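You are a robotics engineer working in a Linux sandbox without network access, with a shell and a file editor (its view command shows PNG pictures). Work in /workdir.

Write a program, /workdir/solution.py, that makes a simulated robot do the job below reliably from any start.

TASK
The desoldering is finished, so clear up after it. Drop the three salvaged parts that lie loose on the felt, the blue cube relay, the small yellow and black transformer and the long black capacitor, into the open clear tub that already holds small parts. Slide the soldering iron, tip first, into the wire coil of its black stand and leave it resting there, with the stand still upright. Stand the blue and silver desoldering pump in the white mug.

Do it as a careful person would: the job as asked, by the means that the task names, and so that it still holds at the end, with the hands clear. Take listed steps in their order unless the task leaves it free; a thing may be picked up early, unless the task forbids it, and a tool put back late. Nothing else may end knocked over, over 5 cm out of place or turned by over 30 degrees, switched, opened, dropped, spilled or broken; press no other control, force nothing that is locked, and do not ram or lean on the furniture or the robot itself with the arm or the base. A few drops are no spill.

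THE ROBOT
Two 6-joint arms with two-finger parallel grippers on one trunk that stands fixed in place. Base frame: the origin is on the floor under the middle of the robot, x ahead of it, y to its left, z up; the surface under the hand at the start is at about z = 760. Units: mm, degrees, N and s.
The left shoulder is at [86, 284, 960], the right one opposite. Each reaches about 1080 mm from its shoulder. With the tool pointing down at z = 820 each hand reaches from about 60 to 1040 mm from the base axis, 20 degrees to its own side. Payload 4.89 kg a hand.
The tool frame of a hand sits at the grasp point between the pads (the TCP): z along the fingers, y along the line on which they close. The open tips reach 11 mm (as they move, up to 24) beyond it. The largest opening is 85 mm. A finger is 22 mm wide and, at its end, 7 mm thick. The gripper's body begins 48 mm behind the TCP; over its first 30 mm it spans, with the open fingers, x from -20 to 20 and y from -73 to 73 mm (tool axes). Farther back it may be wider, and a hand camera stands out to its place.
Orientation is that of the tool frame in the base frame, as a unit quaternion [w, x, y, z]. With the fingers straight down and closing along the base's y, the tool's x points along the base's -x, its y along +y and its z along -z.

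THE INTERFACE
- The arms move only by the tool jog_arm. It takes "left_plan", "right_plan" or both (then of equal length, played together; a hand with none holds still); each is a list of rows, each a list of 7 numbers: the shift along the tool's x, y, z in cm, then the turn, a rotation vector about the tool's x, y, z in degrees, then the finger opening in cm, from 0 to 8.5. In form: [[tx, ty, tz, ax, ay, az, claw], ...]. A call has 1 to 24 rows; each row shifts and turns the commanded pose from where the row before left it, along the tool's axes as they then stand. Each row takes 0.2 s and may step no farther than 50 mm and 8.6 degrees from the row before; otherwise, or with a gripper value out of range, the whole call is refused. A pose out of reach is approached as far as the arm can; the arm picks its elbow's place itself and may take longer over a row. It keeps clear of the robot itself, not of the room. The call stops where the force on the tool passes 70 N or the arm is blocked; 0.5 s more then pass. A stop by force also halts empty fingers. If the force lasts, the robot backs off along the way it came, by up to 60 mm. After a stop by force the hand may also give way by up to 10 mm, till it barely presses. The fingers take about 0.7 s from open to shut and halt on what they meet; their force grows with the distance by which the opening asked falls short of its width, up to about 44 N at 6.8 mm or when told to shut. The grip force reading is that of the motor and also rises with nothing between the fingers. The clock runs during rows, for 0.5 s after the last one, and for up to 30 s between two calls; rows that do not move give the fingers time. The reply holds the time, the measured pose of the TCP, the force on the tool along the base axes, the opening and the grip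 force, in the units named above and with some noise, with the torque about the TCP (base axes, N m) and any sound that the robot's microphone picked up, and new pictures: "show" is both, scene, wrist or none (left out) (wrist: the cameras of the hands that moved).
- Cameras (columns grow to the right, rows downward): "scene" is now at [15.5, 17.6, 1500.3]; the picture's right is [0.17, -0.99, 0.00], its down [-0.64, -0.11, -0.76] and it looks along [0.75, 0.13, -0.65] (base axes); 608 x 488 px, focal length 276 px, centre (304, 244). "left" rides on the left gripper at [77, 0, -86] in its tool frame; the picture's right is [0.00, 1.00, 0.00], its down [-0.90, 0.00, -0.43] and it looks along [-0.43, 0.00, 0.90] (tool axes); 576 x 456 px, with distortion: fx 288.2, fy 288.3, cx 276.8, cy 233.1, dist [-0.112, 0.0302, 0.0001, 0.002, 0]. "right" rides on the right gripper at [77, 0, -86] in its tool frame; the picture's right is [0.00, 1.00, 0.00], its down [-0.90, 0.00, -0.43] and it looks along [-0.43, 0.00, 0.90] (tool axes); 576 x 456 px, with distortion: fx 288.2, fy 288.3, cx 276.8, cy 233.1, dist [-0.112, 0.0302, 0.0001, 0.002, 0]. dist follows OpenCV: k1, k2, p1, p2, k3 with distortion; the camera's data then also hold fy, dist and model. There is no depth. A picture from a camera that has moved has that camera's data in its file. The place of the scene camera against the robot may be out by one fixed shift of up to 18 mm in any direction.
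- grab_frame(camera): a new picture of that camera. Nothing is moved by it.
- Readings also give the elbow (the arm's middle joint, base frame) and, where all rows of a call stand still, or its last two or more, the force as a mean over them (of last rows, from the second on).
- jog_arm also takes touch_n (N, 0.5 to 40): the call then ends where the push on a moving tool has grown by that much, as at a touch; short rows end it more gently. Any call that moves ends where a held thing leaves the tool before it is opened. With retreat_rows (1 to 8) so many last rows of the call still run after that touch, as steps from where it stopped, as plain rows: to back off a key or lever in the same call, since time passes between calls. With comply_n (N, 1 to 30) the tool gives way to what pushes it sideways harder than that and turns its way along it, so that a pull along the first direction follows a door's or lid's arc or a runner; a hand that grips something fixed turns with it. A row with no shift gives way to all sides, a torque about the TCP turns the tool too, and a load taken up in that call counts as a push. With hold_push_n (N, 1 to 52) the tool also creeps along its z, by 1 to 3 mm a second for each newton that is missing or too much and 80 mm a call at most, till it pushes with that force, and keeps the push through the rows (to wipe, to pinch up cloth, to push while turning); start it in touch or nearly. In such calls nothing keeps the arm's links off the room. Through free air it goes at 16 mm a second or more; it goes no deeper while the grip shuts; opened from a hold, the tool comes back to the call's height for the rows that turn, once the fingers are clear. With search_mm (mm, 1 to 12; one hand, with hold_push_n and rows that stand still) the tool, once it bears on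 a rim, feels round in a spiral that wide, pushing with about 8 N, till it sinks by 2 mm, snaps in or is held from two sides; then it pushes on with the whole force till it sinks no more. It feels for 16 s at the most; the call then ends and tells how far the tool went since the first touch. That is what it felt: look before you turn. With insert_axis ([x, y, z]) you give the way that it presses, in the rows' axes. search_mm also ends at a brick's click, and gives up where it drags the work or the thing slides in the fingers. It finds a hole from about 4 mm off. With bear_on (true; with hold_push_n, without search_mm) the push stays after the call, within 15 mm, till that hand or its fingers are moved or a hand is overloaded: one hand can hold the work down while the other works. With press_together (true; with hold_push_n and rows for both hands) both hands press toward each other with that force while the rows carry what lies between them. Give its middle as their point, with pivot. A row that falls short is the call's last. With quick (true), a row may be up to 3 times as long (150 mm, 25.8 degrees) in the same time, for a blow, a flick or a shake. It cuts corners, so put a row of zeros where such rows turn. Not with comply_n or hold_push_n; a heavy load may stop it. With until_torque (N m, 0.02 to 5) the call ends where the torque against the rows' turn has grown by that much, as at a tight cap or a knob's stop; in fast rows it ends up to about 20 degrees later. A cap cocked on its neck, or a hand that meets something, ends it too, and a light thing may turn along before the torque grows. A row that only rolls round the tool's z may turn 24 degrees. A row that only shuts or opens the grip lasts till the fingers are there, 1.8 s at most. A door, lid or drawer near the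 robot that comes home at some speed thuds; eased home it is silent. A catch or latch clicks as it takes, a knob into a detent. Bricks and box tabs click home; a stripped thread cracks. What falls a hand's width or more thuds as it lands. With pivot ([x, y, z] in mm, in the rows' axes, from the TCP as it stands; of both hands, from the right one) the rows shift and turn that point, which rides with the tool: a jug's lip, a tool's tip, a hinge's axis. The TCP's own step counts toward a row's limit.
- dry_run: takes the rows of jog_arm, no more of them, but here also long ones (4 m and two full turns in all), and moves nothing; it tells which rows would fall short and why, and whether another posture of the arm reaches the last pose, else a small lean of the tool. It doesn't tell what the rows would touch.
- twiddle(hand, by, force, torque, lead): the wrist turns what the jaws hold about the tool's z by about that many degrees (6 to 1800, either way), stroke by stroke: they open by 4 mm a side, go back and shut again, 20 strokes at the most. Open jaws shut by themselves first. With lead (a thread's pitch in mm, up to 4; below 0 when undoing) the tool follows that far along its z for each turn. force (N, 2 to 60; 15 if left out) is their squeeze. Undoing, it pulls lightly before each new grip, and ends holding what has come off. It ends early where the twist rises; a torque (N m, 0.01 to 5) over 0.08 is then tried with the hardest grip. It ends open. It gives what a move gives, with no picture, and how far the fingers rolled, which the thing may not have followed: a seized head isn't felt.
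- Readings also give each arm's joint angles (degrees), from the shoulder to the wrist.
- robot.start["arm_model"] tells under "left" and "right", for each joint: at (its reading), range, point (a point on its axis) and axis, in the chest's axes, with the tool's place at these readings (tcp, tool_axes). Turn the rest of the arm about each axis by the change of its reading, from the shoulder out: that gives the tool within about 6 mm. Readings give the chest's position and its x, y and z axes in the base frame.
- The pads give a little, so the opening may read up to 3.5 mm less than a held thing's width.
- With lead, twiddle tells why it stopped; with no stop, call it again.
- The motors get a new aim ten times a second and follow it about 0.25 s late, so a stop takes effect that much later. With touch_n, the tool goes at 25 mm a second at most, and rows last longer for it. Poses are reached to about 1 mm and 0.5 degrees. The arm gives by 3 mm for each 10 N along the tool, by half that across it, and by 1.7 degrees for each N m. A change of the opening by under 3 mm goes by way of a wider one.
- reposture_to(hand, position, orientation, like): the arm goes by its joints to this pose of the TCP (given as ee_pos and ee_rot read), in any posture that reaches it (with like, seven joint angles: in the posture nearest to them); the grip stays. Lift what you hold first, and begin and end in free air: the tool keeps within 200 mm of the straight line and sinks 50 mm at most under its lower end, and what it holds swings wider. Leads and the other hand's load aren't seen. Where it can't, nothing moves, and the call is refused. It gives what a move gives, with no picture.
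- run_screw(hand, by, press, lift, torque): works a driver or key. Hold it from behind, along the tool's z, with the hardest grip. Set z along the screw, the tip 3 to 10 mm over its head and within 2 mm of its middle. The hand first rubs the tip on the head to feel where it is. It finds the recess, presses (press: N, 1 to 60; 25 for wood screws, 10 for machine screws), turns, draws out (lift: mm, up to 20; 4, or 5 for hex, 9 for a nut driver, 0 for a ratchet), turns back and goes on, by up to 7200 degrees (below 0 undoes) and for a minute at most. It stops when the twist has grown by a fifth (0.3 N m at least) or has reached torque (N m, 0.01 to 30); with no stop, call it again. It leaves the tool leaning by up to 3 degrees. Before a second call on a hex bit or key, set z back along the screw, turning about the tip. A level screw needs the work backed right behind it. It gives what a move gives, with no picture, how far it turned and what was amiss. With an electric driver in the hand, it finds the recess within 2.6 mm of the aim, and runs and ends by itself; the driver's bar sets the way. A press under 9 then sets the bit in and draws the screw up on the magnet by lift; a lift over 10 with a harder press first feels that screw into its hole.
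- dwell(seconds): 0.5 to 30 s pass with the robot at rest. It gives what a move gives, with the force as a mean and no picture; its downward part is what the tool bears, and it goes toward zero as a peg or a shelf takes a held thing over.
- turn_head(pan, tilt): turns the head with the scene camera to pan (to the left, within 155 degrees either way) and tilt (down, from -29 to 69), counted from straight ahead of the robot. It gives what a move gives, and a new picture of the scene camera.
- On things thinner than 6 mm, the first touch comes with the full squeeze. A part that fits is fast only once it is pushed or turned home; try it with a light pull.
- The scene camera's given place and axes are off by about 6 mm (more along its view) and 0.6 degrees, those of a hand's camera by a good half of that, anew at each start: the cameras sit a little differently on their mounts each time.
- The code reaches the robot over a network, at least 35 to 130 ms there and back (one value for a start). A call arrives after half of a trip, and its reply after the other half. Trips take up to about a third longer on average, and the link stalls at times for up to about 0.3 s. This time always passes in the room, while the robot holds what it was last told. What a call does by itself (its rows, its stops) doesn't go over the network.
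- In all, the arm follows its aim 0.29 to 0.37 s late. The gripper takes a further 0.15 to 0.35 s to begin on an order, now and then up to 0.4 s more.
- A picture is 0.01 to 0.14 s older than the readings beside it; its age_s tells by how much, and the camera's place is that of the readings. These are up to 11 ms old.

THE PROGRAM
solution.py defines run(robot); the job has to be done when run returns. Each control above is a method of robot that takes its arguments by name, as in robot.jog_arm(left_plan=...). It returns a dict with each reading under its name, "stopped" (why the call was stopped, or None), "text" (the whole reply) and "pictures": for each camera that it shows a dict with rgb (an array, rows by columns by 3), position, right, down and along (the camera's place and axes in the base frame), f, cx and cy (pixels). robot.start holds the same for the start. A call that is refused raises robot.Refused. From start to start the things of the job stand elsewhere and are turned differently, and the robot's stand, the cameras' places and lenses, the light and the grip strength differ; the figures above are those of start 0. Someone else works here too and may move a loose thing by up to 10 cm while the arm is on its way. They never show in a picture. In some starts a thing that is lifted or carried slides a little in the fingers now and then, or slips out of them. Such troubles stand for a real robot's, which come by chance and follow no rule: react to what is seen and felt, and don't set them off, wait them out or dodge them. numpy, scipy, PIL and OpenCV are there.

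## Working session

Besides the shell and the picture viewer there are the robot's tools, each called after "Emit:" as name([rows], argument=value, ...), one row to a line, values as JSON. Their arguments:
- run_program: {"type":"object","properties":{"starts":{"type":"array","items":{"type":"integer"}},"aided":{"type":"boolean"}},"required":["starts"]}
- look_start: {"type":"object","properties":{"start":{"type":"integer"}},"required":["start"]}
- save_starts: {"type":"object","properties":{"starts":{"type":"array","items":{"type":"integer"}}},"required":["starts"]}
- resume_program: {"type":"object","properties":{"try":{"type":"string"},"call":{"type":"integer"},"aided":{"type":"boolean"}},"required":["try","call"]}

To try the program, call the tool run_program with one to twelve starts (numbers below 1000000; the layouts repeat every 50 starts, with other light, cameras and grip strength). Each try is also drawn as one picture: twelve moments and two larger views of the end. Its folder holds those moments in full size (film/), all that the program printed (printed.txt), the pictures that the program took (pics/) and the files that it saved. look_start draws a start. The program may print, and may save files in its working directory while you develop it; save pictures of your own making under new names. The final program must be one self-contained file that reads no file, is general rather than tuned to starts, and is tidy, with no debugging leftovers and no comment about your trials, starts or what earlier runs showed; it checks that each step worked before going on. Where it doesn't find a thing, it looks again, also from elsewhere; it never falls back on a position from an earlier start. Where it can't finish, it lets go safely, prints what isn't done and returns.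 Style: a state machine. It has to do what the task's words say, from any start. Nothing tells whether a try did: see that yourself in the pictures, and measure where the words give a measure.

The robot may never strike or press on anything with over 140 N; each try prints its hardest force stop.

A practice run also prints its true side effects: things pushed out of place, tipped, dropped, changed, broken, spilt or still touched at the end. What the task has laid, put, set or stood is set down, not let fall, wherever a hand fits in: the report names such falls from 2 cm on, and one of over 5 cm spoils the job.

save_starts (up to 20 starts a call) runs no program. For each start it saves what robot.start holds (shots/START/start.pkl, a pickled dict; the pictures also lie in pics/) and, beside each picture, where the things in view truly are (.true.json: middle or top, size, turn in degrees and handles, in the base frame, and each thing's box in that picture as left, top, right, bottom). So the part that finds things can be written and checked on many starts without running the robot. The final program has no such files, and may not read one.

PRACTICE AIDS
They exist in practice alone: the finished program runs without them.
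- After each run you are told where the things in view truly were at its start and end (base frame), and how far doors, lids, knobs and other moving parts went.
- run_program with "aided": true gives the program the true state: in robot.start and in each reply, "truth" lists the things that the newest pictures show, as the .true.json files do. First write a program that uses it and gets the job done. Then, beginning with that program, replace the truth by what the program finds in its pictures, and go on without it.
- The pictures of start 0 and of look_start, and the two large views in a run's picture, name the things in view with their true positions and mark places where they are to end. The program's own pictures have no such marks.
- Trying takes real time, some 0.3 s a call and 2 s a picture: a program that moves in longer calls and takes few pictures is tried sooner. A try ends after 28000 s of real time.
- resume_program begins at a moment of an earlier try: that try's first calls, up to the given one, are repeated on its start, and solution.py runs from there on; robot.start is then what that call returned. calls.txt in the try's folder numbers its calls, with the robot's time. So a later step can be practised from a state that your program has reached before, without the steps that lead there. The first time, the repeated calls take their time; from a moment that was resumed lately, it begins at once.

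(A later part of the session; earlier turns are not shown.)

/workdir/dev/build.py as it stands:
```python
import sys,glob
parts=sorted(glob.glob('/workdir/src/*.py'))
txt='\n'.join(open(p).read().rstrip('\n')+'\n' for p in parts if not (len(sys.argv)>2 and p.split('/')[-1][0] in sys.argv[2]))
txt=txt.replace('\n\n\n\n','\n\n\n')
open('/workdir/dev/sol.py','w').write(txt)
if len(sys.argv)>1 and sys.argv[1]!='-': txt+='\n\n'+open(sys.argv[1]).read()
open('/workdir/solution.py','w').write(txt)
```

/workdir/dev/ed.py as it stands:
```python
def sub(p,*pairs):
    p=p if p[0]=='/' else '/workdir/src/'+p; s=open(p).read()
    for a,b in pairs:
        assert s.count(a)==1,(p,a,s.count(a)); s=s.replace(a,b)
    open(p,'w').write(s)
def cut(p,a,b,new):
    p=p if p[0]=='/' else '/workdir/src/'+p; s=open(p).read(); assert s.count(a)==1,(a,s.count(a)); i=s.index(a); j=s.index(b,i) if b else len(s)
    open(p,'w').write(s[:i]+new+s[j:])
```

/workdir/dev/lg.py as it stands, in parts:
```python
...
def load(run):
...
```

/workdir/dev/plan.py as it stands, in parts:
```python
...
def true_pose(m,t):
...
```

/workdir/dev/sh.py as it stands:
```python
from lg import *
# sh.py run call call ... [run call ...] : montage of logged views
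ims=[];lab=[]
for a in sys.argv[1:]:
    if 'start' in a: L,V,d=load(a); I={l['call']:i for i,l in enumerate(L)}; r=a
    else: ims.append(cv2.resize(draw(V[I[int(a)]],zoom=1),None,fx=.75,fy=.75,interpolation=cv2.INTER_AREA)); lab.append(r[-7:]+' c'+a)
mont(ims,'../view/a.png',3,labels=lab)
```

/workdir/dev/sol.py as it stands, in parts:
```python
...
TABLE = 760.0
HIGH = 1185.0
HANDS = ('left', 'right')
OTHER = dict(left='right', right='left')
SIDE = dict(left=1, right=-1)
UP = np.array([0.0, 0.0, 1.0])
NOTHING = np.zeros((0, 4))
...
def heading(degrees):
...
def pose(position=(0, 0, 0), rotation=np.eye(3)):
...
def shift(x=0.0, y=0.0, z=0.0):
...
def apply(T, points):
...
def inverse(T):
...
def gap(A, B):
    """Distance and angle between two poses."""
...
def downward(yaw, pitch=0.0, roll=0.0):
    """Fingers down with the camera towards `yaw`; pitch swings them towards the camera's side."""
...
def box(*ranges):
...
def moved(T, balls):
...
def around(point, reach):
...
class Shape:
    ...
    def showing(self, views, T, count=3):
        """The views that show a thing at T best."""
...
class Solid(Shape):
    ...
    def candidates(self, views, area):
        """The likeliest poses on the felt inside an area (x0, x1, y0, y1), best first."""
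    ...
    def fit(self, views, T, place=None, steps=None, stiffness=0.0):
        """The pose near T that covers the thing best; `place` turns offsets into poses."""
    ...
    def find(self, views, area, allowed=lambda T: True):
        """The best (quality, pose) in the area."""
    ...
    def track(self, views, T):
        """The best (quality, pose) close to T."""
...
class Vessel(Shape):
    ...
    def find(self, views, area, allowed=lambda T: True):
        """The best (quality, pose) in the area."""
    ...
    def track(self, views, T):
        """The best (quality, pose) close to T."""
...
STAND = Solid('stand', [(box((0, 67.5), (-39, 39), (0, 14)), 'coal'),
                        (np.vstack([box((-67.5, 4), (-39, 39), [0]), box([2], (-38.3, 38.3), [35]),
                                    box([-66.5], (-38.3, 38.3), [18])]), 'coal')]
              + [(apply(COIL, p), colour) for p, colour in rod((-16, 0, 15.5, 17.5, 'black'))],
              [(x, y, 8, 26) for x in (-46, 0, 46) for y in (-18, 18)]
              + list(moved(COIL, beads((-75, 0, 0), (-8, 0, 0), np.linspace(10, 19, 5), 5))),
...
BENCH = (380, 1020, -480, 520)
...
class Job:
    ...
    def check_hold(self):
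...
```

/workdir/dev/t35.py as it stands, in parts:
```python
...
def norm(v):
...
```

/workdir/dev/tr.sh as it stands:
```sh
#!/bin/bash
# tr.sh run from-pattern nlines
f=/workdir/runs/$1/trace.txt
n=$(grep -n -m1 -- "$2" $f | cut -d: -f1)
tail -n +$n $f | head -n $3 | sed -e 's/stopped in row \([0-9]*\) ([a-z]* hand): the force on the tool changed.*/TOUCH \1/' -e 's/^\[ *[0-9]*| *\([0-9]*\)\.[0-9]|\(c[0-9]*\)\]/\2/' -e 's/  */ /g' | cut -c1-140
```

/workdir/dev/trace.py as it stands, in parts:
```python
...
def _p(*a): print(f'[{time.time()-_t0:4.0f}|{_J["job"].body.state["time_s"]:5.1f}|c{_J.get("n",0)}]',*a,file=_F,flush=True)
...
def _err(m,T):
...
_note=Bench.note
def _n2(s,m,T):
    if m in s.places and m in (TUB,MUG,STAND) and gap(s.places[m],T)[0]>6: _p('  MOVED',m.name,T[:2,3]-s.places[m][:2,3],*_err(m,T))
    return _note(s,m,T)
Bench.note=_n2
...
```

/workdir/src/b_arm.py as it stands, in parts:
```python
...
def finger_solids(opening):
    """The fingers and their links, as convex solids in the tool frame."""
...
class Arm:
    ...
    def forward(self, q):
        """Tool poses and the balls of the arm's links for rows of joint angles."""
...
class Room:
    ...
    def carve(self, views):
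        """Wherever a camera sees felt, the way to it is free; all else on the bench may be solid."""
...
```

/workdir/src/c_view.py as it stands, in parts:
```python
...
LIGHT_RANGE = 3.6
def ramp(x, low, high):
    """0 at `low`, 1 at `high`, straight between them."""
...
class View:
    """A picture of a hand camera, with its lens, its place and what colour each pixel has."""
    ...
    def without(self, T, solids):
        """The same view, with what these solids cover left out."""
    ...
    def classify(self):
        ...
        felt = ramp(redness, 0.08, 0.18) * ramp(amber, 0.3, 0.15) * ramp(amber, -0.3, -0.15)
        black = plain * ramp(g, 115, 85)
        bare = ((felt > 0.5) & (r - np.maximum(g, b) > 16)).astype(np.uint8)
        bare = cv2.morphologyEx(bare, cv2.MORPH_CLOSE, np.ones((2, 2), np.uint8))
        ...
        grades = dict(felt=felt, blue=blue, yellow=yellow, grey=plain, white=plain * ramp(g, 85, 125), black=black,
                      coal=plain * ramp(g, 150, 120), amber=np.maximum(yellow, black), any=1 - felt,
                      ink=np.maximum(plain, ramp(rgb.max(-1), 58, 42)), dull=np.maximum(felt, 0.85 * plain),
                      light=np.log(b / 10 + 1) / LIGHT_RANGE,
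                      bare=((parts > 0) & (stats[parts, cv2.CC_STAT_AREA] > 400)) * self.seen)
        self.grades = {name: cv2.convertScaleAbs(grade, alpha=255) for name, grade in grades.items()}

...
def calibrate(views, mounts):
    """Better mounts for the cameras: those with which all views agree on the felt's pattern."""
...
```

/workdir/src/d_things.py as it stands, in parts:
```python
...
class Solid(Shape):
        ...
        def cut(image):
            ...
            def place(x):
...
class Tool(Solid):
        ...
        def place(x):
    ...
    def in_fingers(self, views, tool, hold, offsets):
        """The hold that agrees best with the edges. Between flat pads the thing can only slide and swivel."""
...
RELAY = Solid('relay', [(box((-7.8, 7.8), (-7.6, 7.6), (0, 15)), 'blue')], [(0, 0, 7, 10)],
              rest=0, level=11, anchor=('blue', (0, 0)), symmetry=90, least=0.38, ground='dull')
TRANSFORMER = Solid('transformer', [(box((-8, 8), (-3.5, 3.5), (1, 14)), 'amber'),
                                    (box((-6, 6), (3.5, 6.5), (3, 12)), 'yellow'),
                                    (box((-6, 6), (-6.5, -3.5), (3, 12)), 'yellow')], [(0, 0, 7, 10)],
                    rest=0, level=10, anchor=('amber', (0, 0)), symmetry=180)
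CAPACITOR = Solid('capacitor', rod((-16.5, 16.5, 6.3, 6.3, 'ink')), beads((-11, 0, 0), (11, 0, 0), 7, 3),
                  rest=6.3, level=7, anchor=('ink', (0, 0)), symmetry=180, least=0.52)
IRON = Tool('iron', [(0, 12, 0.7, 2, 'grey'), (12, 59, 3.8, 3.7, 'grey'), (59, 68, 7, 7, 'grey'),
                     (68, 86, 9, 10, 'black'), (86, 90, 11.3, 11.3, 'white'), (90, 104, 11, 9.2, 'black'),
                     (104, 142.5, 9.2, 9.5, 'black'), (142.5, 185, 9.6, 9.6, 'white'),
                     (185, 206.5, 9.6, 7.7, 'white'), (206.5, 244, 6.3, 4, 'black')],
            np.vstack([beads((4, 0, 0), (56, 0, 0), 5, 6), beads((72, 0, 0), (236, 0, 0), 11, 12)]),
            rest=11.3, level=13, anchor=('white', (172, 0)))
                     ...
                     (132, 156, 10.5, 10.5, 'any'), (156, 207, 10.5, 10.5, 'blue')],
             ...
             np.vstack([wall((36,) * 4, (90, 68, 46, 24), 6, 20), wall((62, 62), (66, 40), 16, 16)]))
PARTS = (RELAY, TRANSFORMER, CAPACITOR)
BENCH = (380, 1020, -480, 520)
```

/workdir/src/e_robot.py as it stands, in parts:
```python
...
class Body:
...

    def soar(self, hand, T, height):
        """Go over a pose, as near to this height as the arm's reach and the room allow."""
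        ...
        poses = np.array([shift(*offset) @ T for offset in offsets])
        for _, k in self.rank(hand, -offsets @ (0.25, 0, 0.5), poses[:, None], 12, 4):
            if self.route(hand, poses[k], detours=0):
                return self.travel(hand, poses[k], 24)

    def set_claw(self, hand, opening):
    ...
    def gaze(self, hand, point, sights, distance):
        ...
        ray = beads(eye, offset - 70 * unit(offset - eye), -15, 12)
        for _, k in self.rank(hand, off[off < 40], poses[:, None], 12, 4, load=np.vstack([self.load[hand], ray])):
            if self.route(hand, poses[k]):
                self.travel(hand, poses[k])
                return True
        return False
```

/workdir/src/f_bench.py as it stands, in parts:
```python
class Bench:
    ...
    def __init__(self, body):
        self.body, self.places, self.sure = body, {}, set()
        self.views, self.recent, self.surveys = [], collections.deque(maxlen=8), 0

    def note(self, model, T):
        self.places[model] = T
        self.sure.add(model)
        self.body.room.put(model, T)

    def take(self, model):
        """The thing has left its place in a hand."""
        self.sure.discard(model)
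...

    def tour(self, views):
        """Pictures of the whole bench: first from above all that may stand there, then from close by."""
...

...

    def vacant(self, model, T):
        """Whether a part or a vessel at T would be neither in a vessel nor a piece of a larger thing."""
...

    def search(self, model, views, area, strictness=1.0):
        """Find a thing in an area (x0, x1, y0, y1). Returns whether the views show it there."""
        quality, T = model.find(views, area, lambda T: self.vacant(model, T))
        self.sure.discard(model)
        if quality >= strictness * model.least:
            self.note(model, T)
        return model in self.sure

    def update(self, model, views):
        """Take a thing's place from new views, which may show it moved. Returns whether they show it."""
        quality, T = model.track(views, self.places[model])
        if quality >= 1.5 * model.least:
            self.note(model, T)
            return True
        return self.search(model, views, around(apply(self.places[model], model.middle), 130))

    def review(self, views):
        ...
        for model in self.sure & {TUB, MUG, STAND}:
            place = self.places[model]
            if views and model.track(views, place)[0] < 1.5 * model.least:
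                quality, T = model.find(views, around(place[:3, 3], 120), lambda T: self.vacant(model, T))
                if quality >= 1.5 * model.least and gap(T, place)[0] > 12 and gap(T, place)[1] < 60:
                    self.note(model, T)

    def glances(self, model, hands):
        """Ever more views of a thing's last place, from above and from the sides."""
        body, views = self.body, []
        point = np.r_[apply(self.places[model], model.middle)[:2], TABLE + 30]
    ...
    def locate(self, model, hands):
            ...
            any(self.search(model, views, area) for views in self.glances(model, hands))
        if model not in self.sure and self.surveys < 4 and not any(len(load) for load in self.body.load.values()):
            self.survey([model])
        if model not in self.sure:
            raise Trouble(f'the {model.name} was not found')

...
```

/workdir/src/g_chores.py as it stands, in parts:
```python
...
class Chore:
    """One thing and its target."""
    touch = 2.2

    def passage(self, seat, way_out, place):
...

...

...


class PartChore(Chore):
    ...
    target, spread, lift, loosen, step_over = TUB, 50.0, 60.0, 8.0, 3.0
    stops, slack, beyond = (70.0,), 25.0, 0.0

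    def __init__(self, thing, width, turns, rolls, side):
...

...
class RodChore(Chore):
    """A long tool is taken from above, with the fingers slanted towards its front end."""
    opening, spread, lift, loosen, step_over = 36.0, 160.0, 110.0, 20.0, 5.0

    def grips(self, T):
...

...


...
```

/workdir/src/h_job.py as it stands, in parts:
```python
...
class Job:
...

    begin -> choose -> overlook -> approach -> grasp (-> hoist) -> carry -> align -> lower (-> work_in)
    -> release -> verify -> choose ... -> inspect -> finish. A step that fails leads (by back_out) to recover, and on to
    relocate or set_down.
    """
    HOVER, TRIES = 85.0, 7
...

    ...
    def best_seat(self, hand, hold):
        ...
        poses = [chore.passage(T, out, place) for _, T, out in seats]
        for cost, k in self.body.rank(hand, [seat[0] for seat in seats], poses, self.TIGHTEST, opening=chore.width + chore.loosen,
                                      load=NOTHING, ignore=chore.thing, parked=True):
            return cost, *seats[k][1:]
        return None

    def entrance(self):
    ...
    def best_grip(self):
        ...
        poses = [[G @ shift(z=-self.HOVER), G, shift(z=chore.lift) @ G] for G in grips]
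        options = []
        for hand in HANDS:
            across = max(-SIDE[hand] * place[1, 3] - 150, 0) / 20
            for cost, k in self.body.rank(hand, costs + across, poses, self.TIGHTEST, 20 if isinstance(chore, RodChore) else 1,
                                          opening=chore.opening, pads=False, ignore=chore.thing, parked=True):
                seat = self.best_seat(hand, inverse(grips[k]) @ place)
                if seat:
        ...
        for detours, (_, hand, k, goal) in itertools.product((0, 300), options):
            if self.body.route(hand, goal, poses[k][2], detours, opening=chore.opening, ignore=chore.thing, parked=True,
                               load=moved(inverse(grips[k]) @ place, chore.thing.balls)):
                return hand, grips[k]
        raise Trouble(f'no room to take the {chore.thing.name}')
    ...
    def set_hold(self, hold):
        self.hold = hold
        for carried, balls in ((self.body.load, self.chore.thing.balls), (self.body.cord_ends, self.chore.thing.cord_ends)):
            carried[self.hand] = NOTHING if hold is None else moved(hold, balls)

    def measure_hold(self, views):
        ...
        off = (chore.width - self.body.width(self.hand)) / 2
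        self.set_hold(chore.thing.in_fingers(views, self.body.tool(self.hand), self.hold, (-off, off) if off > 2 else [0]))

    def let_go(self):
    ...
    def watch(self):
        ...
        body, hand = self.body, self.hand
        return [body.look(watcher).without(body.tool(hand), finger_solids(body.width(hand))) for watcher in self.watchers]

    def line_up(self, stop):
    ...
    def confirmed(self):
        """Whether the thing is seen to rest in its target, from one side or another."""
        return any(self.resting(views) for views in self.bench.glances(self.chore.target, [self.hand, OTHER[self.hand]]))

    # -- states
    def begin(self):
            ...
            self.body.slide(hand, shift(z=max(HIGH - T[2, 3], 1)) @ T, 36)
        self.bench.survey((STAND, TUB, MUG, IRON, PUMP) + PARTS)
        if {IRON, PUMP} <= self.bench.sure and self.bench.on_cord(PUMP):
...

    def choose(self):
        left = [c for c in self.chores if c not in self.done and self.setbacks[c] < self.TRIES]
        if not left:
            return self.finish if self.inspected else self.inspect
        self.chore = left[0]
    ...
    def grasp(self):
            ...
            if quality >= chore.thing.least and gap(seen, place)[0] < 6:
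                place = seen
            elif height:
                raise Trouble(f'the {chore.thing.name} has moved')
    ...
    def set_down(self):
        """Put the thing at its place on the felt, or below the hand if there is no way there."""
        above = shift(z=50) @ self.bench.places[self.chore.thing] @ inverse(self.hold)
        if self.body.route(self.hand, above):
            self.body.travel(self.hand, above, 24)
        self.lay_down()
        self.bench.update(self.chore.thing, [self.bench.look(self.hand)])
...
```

```bash
cd /workdir/dev && python - <<'E'
from ed import *
sub('c_view.py',
("        black = plain * ramp(g, 115, 85)\n","        black, peak = plain * ramp(g, 115, 85), rgb.max(-1)\n"),
("""                      coal=plain * ramp(g, 150, 120), amber=np.maximum(yellow, black), any=1 - felt,
                      ink=np.maximum(plain, ramp(rgb.max(-1), 58, 42)), dull=np.maximum(felt, 0.85 * plain),
                      light=np.log(b / 10 + 1) / LIGHT_RANGE,
""","""                      coal=np.maximum(plain * ramp(g, 150, 120), ramp(peak, 80, 60)), amber=np.maximum(yellow, black),
                      ink=np.maximum(plain, ramp(peak, 58, 42)), dull=np.maximum(felt, 0.85 * plain),
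                      any=1 - felt, light=np.log(b / 10 + 1) / LIGHT_RANGE,
"""))
sub('f_bench.py',
("""        self.views, self.recent, self.surveys = [], collections.deque(maxlen=8), 0

    def note(self, model, T):
        self.places[model] = T
""","""        self.views, self.recent, self.surveys = [], collections.deque(maxlen=8), 0
        self.stand_views = []

    def note(self, model, T, views=()):
        \"\"\"The thing is at T; these views showed it to have come there.\"\"\"
        if model is STAND and views:
            self.stand_views = STAND.showing(views, T)
        self.places[model] = T
"""),
("""        if quality >= strictness * model.least:
            self.note(model, T)
""","""        if quality >= strictness * model.least:
            self.note(model, T, views)
"""),
("""        quality, T = model.track(views, self.places[model])
        if quality >= 1.5 * model.least:
            self.note(model, T)
            return True
        return self.search(model, views, around(apply(self.places[model], model.middle), 130))
""","""        place = self.places[model]
        quality, T = model.track(views, place)
        if quality < 1.5 * model.least:
            return self.search(model, views, around(apply(place, model.middle), 130))
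        if model is STAND and gap(T, place)[0] < 7:  # It has not moved, so the earlier views add their sides.
            T, views = STAND.fit(self.stand_views + STAND.showing(views, T), T), []
        self.note(model, T, views)
        return True
"""),
("""gap(T, place)[1] < 60:
                    self.note(model, T)""","""gap(T, place)[1] < 60:
                    self.note(model, T, views)"""))
sub('/workdir/dev/trace.py',("def _n2(s,m,T):","def _n2(s,m,T,*a):"),("    return _note(s,m,T)","    if m is STAND and _J.get('state') in ('align','lower'): _p('  stand at',*_err(m,T))\n    return _note(s,m,T,*a)"))
E
cd ..; python dev/build.py dev/trace.py; ls dev/t1[0-9].py | head -0; grep -l "STAND.find\|\.find(" dev/t*.py; cd dev; cat > t36.py <<'E'
from lg import *
from plan import true_pose,Fake
def one(p):
    d=pickle.load(open(p,'rb')); L=[l for l in d['log'] if l['tag']=='begin']; T={}
    for l in L:
        for t in l['truth'] or []: T.setdefault(t['name'],t)
    V=[View(l['pic'],l['hand'],l['tool'],l['opening'],d['mounts'][l['hand']]) for l in L]
    res=[]
    for C in STAND.candidates(V,BENCH):
        b=STAND.showing(V,C)
        if b: C=STAND.fit(b,C); res.append((round(STAND.quality(b,C),2),*np.round(gap(C,true_pose(STAND,T)),1).tolist()))
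    return p.split('/')[-2],sorted(res,reverse=True)[:2]
from multiprocessing import Pool
with Pool(2) as p:
    for r in p.imap(one,sorted(glob.glob('/workdir/runs/04[4-6]*/log.pkl'))): print(*r)
E
python t36.py
```

```text
dev/t10.py
dev/t8.py
044_start101 [(0.88, 1.7, 0.1), (0.88, 1.6, 0.1)]
044_start120 [(0.92, 0.7, 0.1), (0.88, 1.4, 0.3)]
044_start151 [(0.88, 1.1, 0.1), (0.88, 1.0, 0.1)]
044_start60 [(0.85, 0.5, 0.2), (0.52, 1.1, 179.7)]
045_start202 [(0.87, 0.3, 0.2), (0.36, 0.8, 179.7)]
045_start205 [(0.82, 0.8, 0.3), (0.53, 1.5, 178.1)]
045_start206 [(0.91, 0.6, 0.4), (0.48, 1.9, 179.7)]
045_start207 [(0.84, 1.3, 0.3), (0.79, 0.8, 0.2)]
045_start209 [(0.87, 1.0, 0.1), (0.35, 1.6, 179.7)]
045_start218 [(0.83, 0.3, 0.2), (0.65, 1.7, 179.2)]
045_start228 [(0.86, 0.6, 0.1), (0.44, 1.9, 179.8)]
045_start229 [(0.85, 0.7, 0.2), (0.85, 0.7, 0.2)]
046_start200 [(0.88, 0.8, 0.1), (0.82, 1.3, 0.1)]
046_start203 [(0.87, 0.4, 0.2), (0.87, 0.4, 0.1)]
046_start208 [(0.86, 1.0, 0.1), (0.45, 19.3, 119.2)]
046_start212 [(0.84, 1.3, 0.3), (0.52, 1.7, 179.4)]
046_start213 [(0.85, 0.5, 0.2), (0.85, 0.3, 0.2)]
046_start214 [(0.87, 0.2, 0.1), (0.36, 0.9, 179.9)]
046_start216 [(0.91, 0.3, 0.2), (0.83, 1.1, 1.5)]
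046_start217 [(0.84, 1.0, 0.2), (0.34, 1.0, 178.1)]
046_start225 [(0.84, 0.5, 0.2), (0.44, 10.1, 133.7)]
046_start227 [(0.91, 0.8, 0.2), (0.48, 2.1, 179.2)]
```

```bash
cd /workdir && for f in runs/0[2-4]*/trace.txt; do grep -H -B0 -E "!! Trouble" $f | sed -e 's/runs.//' -e 's/.trace.txt:\[[^]]*\]//' -e 's/!! Trouble//' | cut -c1-110; done | grep -v "^043_start101\|^03[0-7]" | grep -v "^02[0-4]" | head -60; grep -H MOVED runs/0[2-4]*/trace.txt | sed -e 's/runs.//' -e 's/.trace.txt:\[[^]]*\]//' | cut -c1-60 | grep -v stand
```

```text
--
--
--
--
--
--
--
025_start8 ('no room to take the relay')
--
025_start8 ('no room to take the relay')
--
025_start8 ('no room to take the relay')
--
025_start8 ('no room to take the transformer')
--
025_start8 ('no room to take the transformer')
--
025_start8 ('no room to take the transformer')
--
025_start8 ('no room to take the transformer')
--
025_start8 ('no room to take the transformer')
--
025_start8 ('no room to take the transformer')
--
025_start8 ('no room to take the transformer')
--
025_start8 ('no room to take the capacitor')
--
025_start8 ('no room to take the capacitor')
--
025_start8 ('no room to take the capacitor')
--
025_start8 ('no room to take the capacitor')
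--
025_start8 ('no room to take the capacitor')
--
025_start8 ('no room to take the capacitor')
--
025_start8 ('no room to take the capacitor')
026_start12 ('the fingers met something on the way to the iron')
--
026_start12 ('the fingers met something on the way to the iron')
--
026_start12 ('the fingers met something on the way to the iron')
--
026_start12 ('the fingers met something on the way to the iron')
--
026_start12 ('the fingers met something on the way to the iron')
--
026_start12 ('the fingers met something on the way to the iron')
--
026_start12 ('the pump is not in the hand')
026_start28 ('the fingers met something on the way to the relay')
--
026_start28 ('the fingers met something on the way to the relay')
--
026_start28 ('the iron has moved')
--
026_start28 ('the iron did not come to bear in the stand')
027_start12   MOVED mug [64.  3.] err [1.  0.3 0. ] tilt 0
043_start101   MOVED mug [-34. -22.] err [0.8 0.4 0. ] tilt 
045_start200   MOVED tub [17. 10.] err [0. 0. 0.] tilt 0
046_start213   MOVED tub [14. 12.] err [-1.  0. -0.] tilt 0
```

```bash
cd /workdir && for d in runs/02[5-9]* runs/03[89]* runs/04*; do [ -f $d/printed.txt ] && { t=$(grep -v "^$" $d/printed.txt | sort | uniq -c | sort -rn | head -3 | cut -c6-75 | tr '\n' ';'); [ -n "$t" ] && echo "${d:5} $t"; }; done | grep -i "come up\|left the\|in the hand\|moved\|no longer" | cut -c1-190
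```

```text
026_start12  6 grasp: the fingers met something on the way to the iron; 1 grasp: the pump is not in the hand;
026_start28  3 lower: the iron did not come to bear in the stand; 2 grasp: the fingers met something on the way to the relay; 1 grasp: the iron has moved;
026_start8  2 lower: the iron did not come to bear in the stand; 1 grasp: the iron has moved;
027_start14  4 carry: no free way for the left hand; 1 grasp: the pump has moved; 1 grasp: the iron did not come up;
028_start10  1 grasp: the pump did not come up; 1 grasp: the iron is not in the hand;
038_start1  1 approach: the pump is no longer there;
040_start74  2 grasp: the iron did not come up;
043_start169  1 grasp: the iron did not come up;
043_start63  1 grasp: the pump is not in the hand;
045_start205  1 grasp: the iron did not come up;
046_start227  1 grasp: the pump did not come up;
```

```bash
cd /workdir && dev/tr.sh 046_start213 "OVERLOOK transformer" 34; echo; dev/tr.sh 045_start200 "OVERLOOK transformer" 32 | grep -v "^c[0-9]* [A-Z_]* trans"; grep -h best_grip runs/046_start200/trace.txt | sed -n 3,7p | cut -c20-
```

```text
c67 OVERLOOK transformer
c67 best_grip left [675.9 228.4 788.6] yaw 166 pitch 16 roll 0
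c70 gaze left True [ -3.3 28.9 338.5]
c71 find tub 0.64 [762. 224. 0.] err [ 0. 0. -0.] tilt 0
c71 find mug 0.00 None
c71 find mug 0.00 None
c71 track stand 0.00
c71 find stand 0.00 None
c71 APPROACH transformer
c71 best_grip left [675.9 228.4 788.6] yaw 166 pitch 16 roll 0
c75 find tub 0.00 None
c75 find tub 0.00 None
c75 find mug 0.00 None
c75 find mug 0.00 None
c75 track stand 0.00
c75 find stand 0.00 None
c75 track transformer 0.59 err [-0.1 -0.1 87.7] tilt 4
c75 best_grip left [669.8 226.8 789.2] yaw 178 pitch 0 roll 8
c80 find tub 0.00 None
c80 find tub 0.00 None
c80 find mug 0.00 None
c80 find mug 0.00 None
c80 track stand 0.00
c80 find stand 0.00 None
c80 track transformer 0.51 err [ 0. -0.1 -78.3] tilt 4
c80 best_grip left [670.6 226.9 789.2] yaw -168 pitch 0 roll 8
c81 GRASP transformer
c83 track transformer 0.49 err [ -0.1 0.4 -71.2] tilt 4
c84 jog left [670.6 226.7 786.3] F [-0.5 0.6 0. ] w 30.6 
c85 track transformer 0.69 err [-0.1 -0.6 -8. ] tilt 4
c87 set_claw left 0 -> 13.2
c88 CARRY transformer
c89 carry seat [754.5 236.7 809. ] z [-1. 1.8 -9.8]
c89 ALIGN transformer

c58 best_grip left [619.9 228.9 789.2] yaw 180 pitch 0 roll 8
c61 gaze left True [ 14.5 23.7 335.1]
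c62 find mug 0.61 [938. 204. 0.] err [-1.7 -0.2 0. ] tilt 0
c62 track stand 0.86 err [ 1.2 -4.8 0.1] tilt 0
c62 find tub 0.54 [710. 213. 0.] err [0. 1. 0.] tilt 0
c62 best_grip left [619.9 228.9 789.2] yaw 180 pitch 0 roll 8
c66 find mug 0.00 None
c66 find mug 0.00 None
c66 track stand 0.00
c66 find stand 0.00 None
c66 find tub 0.00 None
c66 find tub 0.00 None
c66 track transformer 0.59 err [ 0. 0.1 -81.8] tilt 4
c66 best_grip left [620.4 227.1 789.2] yaw -172 pitch 0 roll 8
c69 track transformer 0.56 err [ 0. 1. -70.1] tilt 4
c70 jog left [621.2 228.4 789.4] F [-0.1 0. -0.5] w 31.4 
c71 track transformer 0.71 err [ 0.2 0.2 -2.1] tilt 4
c73 set_claw left 0 -> 13.1
c78 carry seat [709.2 212.2 808.8] z [ -0. 0. -10.]
c79 find tub 0.10 [721. 221. 0.] err [-6. -1. 0.] tilt 0
c79 find tub 0.55 [727. 222. 0.] err [0. 0. 0.] tilt 0
c79 MOVED tub [17. 10.] err [0. 0. 0.] tilt 0
c81 jog left [725.6 222.7 821.8] F [ 0.5 -0.7 0.4] w 12.9 
c82 jog left [726.9 222.8 809.2] F [-0.4 0.4 1. ] w 12.9 
best_grip left [555.8 350.9 787.7] yaw 173 pitch -8 roll 0
best_grip left [619.9 228.4 789.2] yaw 180 pitch 0 roll 8
best_grip left [619.9 228.4 789.2] yaw 180 pitch 0 roll 8
best_grip left [620.6 226.8 789.2] yaw -176 pitch 0 roll 8
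best_grip left [519.8 220.2 786.5] yaw 179 pitch 0 roll 0
```

```bash
cd /workdir/dev && python - <<'E'
from lg import *
L,V,d=load('046_start213')
for l in L:
    if 60<l['call']<95: print(l['call'],l['tag'],[(t['centre'],t['yaw']) for t in l['truth'] if t['name']=='clear parts tub'])
for j in d['jog']:
    if 71<j['call']<92: print(j['call'],len(j['rows']),np.array(j['pos']),np.array(j['f']),j['w'])
E
python sh.py 046_start213 75 80 83 85 90
```

```text
61 align [([762.0, 224.0, 788.0], -17.0)]
67 verify [([762.0, 224.0, 788.0], -17.0)]
71 overlook [([762.0, 224.0, 788.0], -17.0)]
75 approach [([762.0, 224.0, 788.0], -17.0)]
80 approach [([762.0, 224.0, 788.0], -17.0)]
83 grasp [([762.0, 224.0, 788.0], -17.0)]
85 grasp [([762.0, 224.0, 788.0], -17.0)]
90 align [([777.0, 236.0, 788.0], -26.0)]
72 2 [ 668.6  310.9 1018.8] [-0.2  0.2  0.1] 30.6
73 15 [699.6 223.1 959.3] [-0.1  0.   0.4] 30.6
74 8 [698.7 224.1 869.5] [-0.4  0.3  0.2] 30.6
76 2 [698.6 224.1 869.7] [0.1 0.  0.2] 30.6
77 4 [698.7 223.  920.1] [ 0.2  0.7 -0.9] 30.6
78 3 [669.  214.5 921.7] [ 0.6  0.3 -0.3] 30.6
79 2 [668.9 214.3 873.9] [-0.1  0.4  0.4] 30.6
81 2 [673.9 214.9 872.9] [-1.1  0.2 -0.1] 30.6
82 4 [671.  223.7 822.3] [-0.5 -0.3 -0.5] 30.6
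84 7 [670.6 226.7 786.3] [-0.5  0.6  0. ] 30.6
86 8 [672.7 229.  789.8] [-0.2 -0.3  0.3] 30.6
87 2 [672.8 229.1 789.8] [-0.4 -0.9  0.2] 13.2
88 4 [673.7 229.4 852.1] [-0.6  0.1  0. ] 13.2
89 10 [757.5 230.6 878.4] [0.6 0.2 0.6] 12.7
91 2 [773.1 242.7 877.2] [ 0.8 -0.1  0.2] 12.7
```

View /workdir/view/a.png

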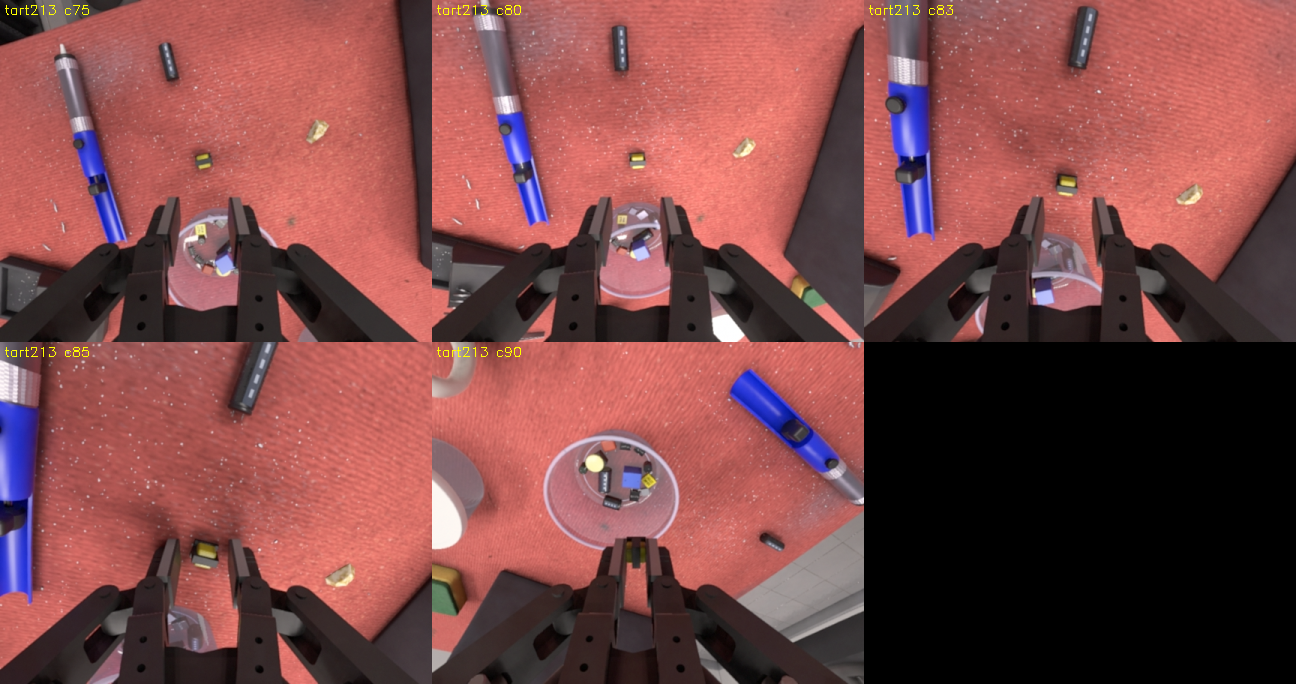

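```bash
cd /workdir/dev && python - <<'E'
from ed import *
sub('e_robot.py',
("""    def soar(self, hand, T, height):""","""    def visit(self, hand, poses, step=36.0, **how):
        \"\"\"Travel to the first of these poses to which there is a free way. False if there is none.\"\"\"
        for T in poses:
            if self.route(hand, T, **how):
                self.travel(hand, T, step)
                return True
        return False

    def soar(self, hand, T, height):"""),
("""        for _, k in self.rank(hand, -offsets @ (0.25, 0, 0.5), poses[:, None], 12, 4):
            if self.route(hand, poses[k], detours=0):
                return self.travel(hand, poses[k], 24)
""","""        best = self.rank(hand, -offsets @ (0.25, 0, 0.5), poses[:, None], 12, 4)
        self.visit(hand, [poses[k] for _, k in best], 24, detours=0)
"""),
("""        for _, k in self.rank(hand, off[off < 40], poses[:, None], 12, 4, load=np.vstack([self.load[hand], ray])):
            if self.route(hand, poses[k]):
                self.travel(hand, poses[k])
                return True
        return False
""","""        best = self.rank(hand, off[off < 40], poses[:, None], 12, 4, load=np.vstack([self.load[hand], ray]))
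        return self.visit(hand, [poses[k] for _, k in best])
"""))
cut('f_bench.py',"    def tour(self, views):","    def vacant(",'''    def survey(self):
        """Calibrate the cameras, map the bench and find the things: from above all that may stand there, then close."""
        body = self.body
        views = [body.look(hand) for hand in HANDS]
        for hand in HANDS:
            body.park(hand)
            views.append(body.look(hand))
        for hand, side in SIDE.items():
            for T in (shift(790, side * 190, HIGH) @ downward(side * -45, 18),
                      shift(480, side * 250, HIGH) @ downward(180, 8)):
                body.travel(hand, T)
                views.append(body.look(hand))
            body.park(hand)
        body.room.carve(views)
        for hand, side in SIDE.items():
            for x, y, yaw, pitch in ((600, 60, -90, -10), (700, -20, 90, 15)):
                poses = np.array([shift(x - back, side * (y - over), 960 + up) @ downward(side * yaw, pitch)
                                  for up, over, back in box((0, 40, 80, 150), (0, 60, 120), (0, 80))])
                if body.visit(hand, poses[body.judge(hand, poses) > 25][:3]):
                    views.append(body.look(hand))
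            body.park(hand)
        body.mounts = calibrate(views, body.mounts)
        body.room.carve(views)
        self.views = views
        for model in THINGS:
            self.search(model, views, BENCH)

    def sweep(self):
        """Close views all over the bench, each time from another side."""
        body, views = self.body, []
        self.sweeps += 1
        for hand in HANDS:
            body.park(OTHER[hand])
            for x, y in ((520, 100), (520, 320), (800, 320), (800, 100)):
                if body.gaze(hand, (x, SIDE[hand] * y, TABLE), [heading(140 * self.sweeps) - 3 * UP], 260):
                    views.append(body.look(hand))
        return views

''')
sub('f_bench.py',
("self.views, self.recent, self.surveys = [], collections.deque(maxlen=8), 0\n        self.stand_views = []\n",
 "self.views, self.stand_views, self.recent, self.sweeps = [], [], collections.deque(maxlen=8), 0\n"),
("""        if model not in self.sure and self.surveys < 4 and not any(len(load) for load in self.body.load.values()):
            self.survey([model])
""","""        if model not in self.sure and not any(len(load) for load in self.body.load.values()):
            self.search(model, self.sweep() or self.views, BENCH)
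"""))
sub('d_things.py',("PARTS = (RELAY, TRANSFORMER, CAPACITOR)\n","PARTS = (RELAY, TRANSFORMER, CAPACITOR)\nTHINGS = (STAND, TUB, MUG, IRON, PUMP, *PARTS)\n"))
sub('h_job.py',
("self.bench.survey((STAND, TUB, MUG, IRON, PUMP) + PARTS)","self.bench.survey()"),
("""    def choose(self):
""","""    def choose(self):
        if not self.bench.views:
            return self.begin
"""),
("""                place = seen
            elif height:""","""                place = seen if gap(seen, place)[1] < 5 else pose(seen[:3, 3], place[:3, :3])  # No room to turn here.
            elif height:"""),
("""        above = shift(z=50) @ self.bench.places[self.chore.thing] @ inverse(self.hold)
        if self.body.route(self.hand, above):
            self.body.travel(self.hand, above, 24)
""","""        self.body.visit(self.hand, [shift(z=50) @ self.bench.places[self.chore.thing] @ inverse(self.hold)], 24)
"""),
("""    begin -> choose -> overlook -> approach -> grasp (-> hoist) -> carry -> align -> lower (-> work_in)
    -> release -> verify -> choose ... -> inspect -> finish. A step that fails leads (by back_out) to recover, and on to
    relocate or set_down.
""","""    The job:     begin -> choose -> (a chore -> choose) ... -> inspect -> choose -> finish
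    A chore:     overlook -> approach -> grasp [-> hoist] -> carry -> align -> lower [-> work_in] -> release -> verify
    Making way:  overlook -> approach -> grasp -> set_aside -> set_down
    A setback:   [back_out ->] recover -> relocate, set_down, choose or finish
"""),
("""        for cost, k in self.body.rank(hand, [seat[0] for seat in seats], poses, self.TIGHTEST, opening=chore.width + chore.loosen,
                                      load=NOTHING, ignore=chore.thing, parked=True):
            return cost, *seats[k][1:]
        return None
""","""        best = self.body.rank(hand, [seat[0] for seat in seats], poses, self.TIGHTEST,
                              opening=chore.width + chore.loosen, load=NOTHING, ignore=chore.thing, parked=True)
        return next(((cost, *seats[k][1:]) for cost, k in best), None)
"""),
("""        options = []
        for hand in HANDS:
            across = max(-SIDE[hand] * place[1, 3] - 150, 0) / 20
            for cost, k in self.body.rank(hand, costs + across, poses, self.TIGHTEST, 20 if isinstance(chore, RodChore) else 1,
                                          opening=chore.opening, pads=False, ignore=chore.thing, parked=True):
""","""        options, how = [], dict(opening=chore.opening, ignore=chore.thing, parked=True)
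        for hand in HANDS:
            across = max(-SIDE[hand] * place[1, 3] - 150, 0) / 20
            for cost, k in self.body.rank(hand, costs + across, poses, self.TIGHTEST, chore.choices, pads=False, **how):
"""),
("""            if self.body.route(hand, goal, poses[k][2], detours, opening=chore.opening, ignore=chore.thing, parked=True,
                               load=moved(inverse(grips[k]) @ place, chore.thing.balls)):
""","""            load = moved(inverse(grips[k]) @ place, chore.thing.balls)
            if self.body.route(hand, goal, poses[k][2], detours, load=load, **how):
"""),
("""        for carried, balls in ((self.body.load, self.chore.thing.balls), (self.body.cord_ends, self.chore.thing.cord_ends)):
""","""        body, thing = self.body, self.chore.thing
        for carried, balls in ((body.load, thing.balls), (body.cord_ends, thing.cord_ends)):
"""),
("""        self.set_hold(chore.thing.in_fingers(views, self.body.tool(self.hand), self.hold, (-off, off) if off > 2 else [0]))
""","""        offsets = (-off, off) if off > 2 else [0]
        self.set_hold(chore.thing.in_fingers(views, self.body.tool(self.hand), self.hold, offsets))
"""),
("""        return [body.look(watcher).without(body.tool(hand), finger_solids(body.width(hand))) for watcher in self.watchers]
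""","""        fingers = finger_solids(body.width(hand))
        return [body.look(watcher).without(body.tool(hand), fingers) for watcher in self.watchers]
"""),
("""        return any(self.resting(views) for views in self.bench.glances(self.chore.target, [self.hand, OTHER[self.hand]]))
""","""        return any(map(self.resting, self.bench.glances(self.chore.target, [self.hand, OTHER[self.hand]])))
"""))
sub('g_chores.py',
("""    \"\"\"One thing and its target.\"\"\"
    touch = 2.2
""","""    \"\"\"One thing and its target. Each kind of chore gives these figures:

    width, narrowest, opening, loosen: the fingers' gap on the thing, its least, the gap before it, the play after it
    choices, lift, step_over: how many grips to weigh, the first rise, the rise of fingertips that met something
    stops: the distances from the seat at which to look again on the way in
    beyond, touch, slack: how far past the seat to feel, with what force, and how far short of it will do
    spread: the distance from the target's middle within which the thing may lie in it
    \"\"\"
    touch = 2.2
"""),
("    stops, slack, beyond = (70.0,), 25.0, 0.0\n","    stops, slack, beyond, choices = (70.0,), 25.0, 0.0, 1\n"),
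("    opening, spread, lift, loosen, step_over = 36.0, 160.0, 110.0, 20.0, 5.0\n","    opening, spread, lift, loosen, step_over, choices = 36.0, 160.0, 110.0, 20.0, 5.0, 20\n"))
E
cd ..; python dev/build.py dev/trace.py; awk 'length>120{print FILENAME":"FNR": "length}' src/*.py; cd dev; python plan.py 3 | cut -c1-200
```

```text
3 rela r p48r-11 c6 | tran r p8 c12 | capa r p0 c10 | iron l p30 c7 w2 ang75 up[  0.  -0. 171.] | pump l p42 c2 w2
```

```bash
cd /workdir/dev && python - <<'E'
from ed import *
sub('f_bench.py',("self.search(model, self.sweep() or self.views, BENCH)","self.search(model, self.sweep(), BENCH)"),
("        quality, T = model.find(views, area, lambda T: self.vacant(model, T))\n","        quality, T = model.find(views, area, lambda T: self.vacant(model, T)) if views else (0.0, None)\n"))
E
cat > hook.py <<'E'
import os
_S=int(os.getcwd().split('start')[-1]); _C=collections.Counter()
def _patch(cls,name):
    def deco(f):
        old=getattr(cls,name)
        @functools.wraps(old)
        def g(s,*a,**k): return f(old,s,*a,**k)
        setattr(cls,name,g)
    return deco
if _S in (250,270):
    @_patch(Bench,'survey')
    def _(old,s):
        old(s)
        for m in (RELAY,CAPACITOR,MUG): s.sure.discard(m); del s.places[m]; s.body.room.take(m) if m is not MUG else None
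    @_patch(Job,'hoist')
    def _(old,s): return old(s)
    @_patch(Job,'inspect')
    def _(old,s):
        V=s.bench.sweep(); _p('SWEEP',len(V))
        for m in PARTS: m.find(V,BENCH,lambda T:s.bench.vacant(m,T))
        return old(s)
if _S in (252,258,269):
    @_patch(Job,'carry')
    def _(old,s):
        c=s.chore
        if c.target is TUB and not _C[c]:
            _C[c]=1; h=s.hand; T=s.body.tool(h); d=s.bench.places[TUB][:3,3]-T[:3,3]; d[2]=0; n=np.linalg.norm(d)
            s.body.slide(h,shift(z=50)@T); s.body.slide(h,shift(*d/n*(n-{252:66,258:85,269:40}[_S]))@s.body.tool(h)); _p('DROP',s.body.tool(h)[:3,3])
            s.body.set_claw(h,26); s.body.set_claw(h,0); s.check_hold()
        return old(s)
    @_patch(Job,'hoist')
    def _(old,s): raise _Stop
if _S==253:
    @_patch(Body,'hindered')
    def _(old,s,h):
        if _J.get('state')=='approach' and job.chore.thing is CAPACITOR and _C['h']<2: _C['h']+=1; _p('FAKE SNAG',s.tool(h)[:3,3]); return True
        return old(s,h)
    @_patch(Body,'retrace')
    def _(old,s,h,q): old(s,h,q); _p('RETRACED',s.tool(h)[:3,3],s.arms[h].forward(q[:1])[0][0,:3,3])
    @_patch(Job,'work_in')
    def _(old,s):
        _C['w']+=1
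        return s.back_out if _C['w']<5 else old(s)
if _S==255:
    @_patch(Job,'line_up')
    def _(old,s,stop): return False if s.chore.thing is PUMP else old(s,stop)
E
cd ..; python dev/build.py dev/trace.py
```

```text
(no output)
```

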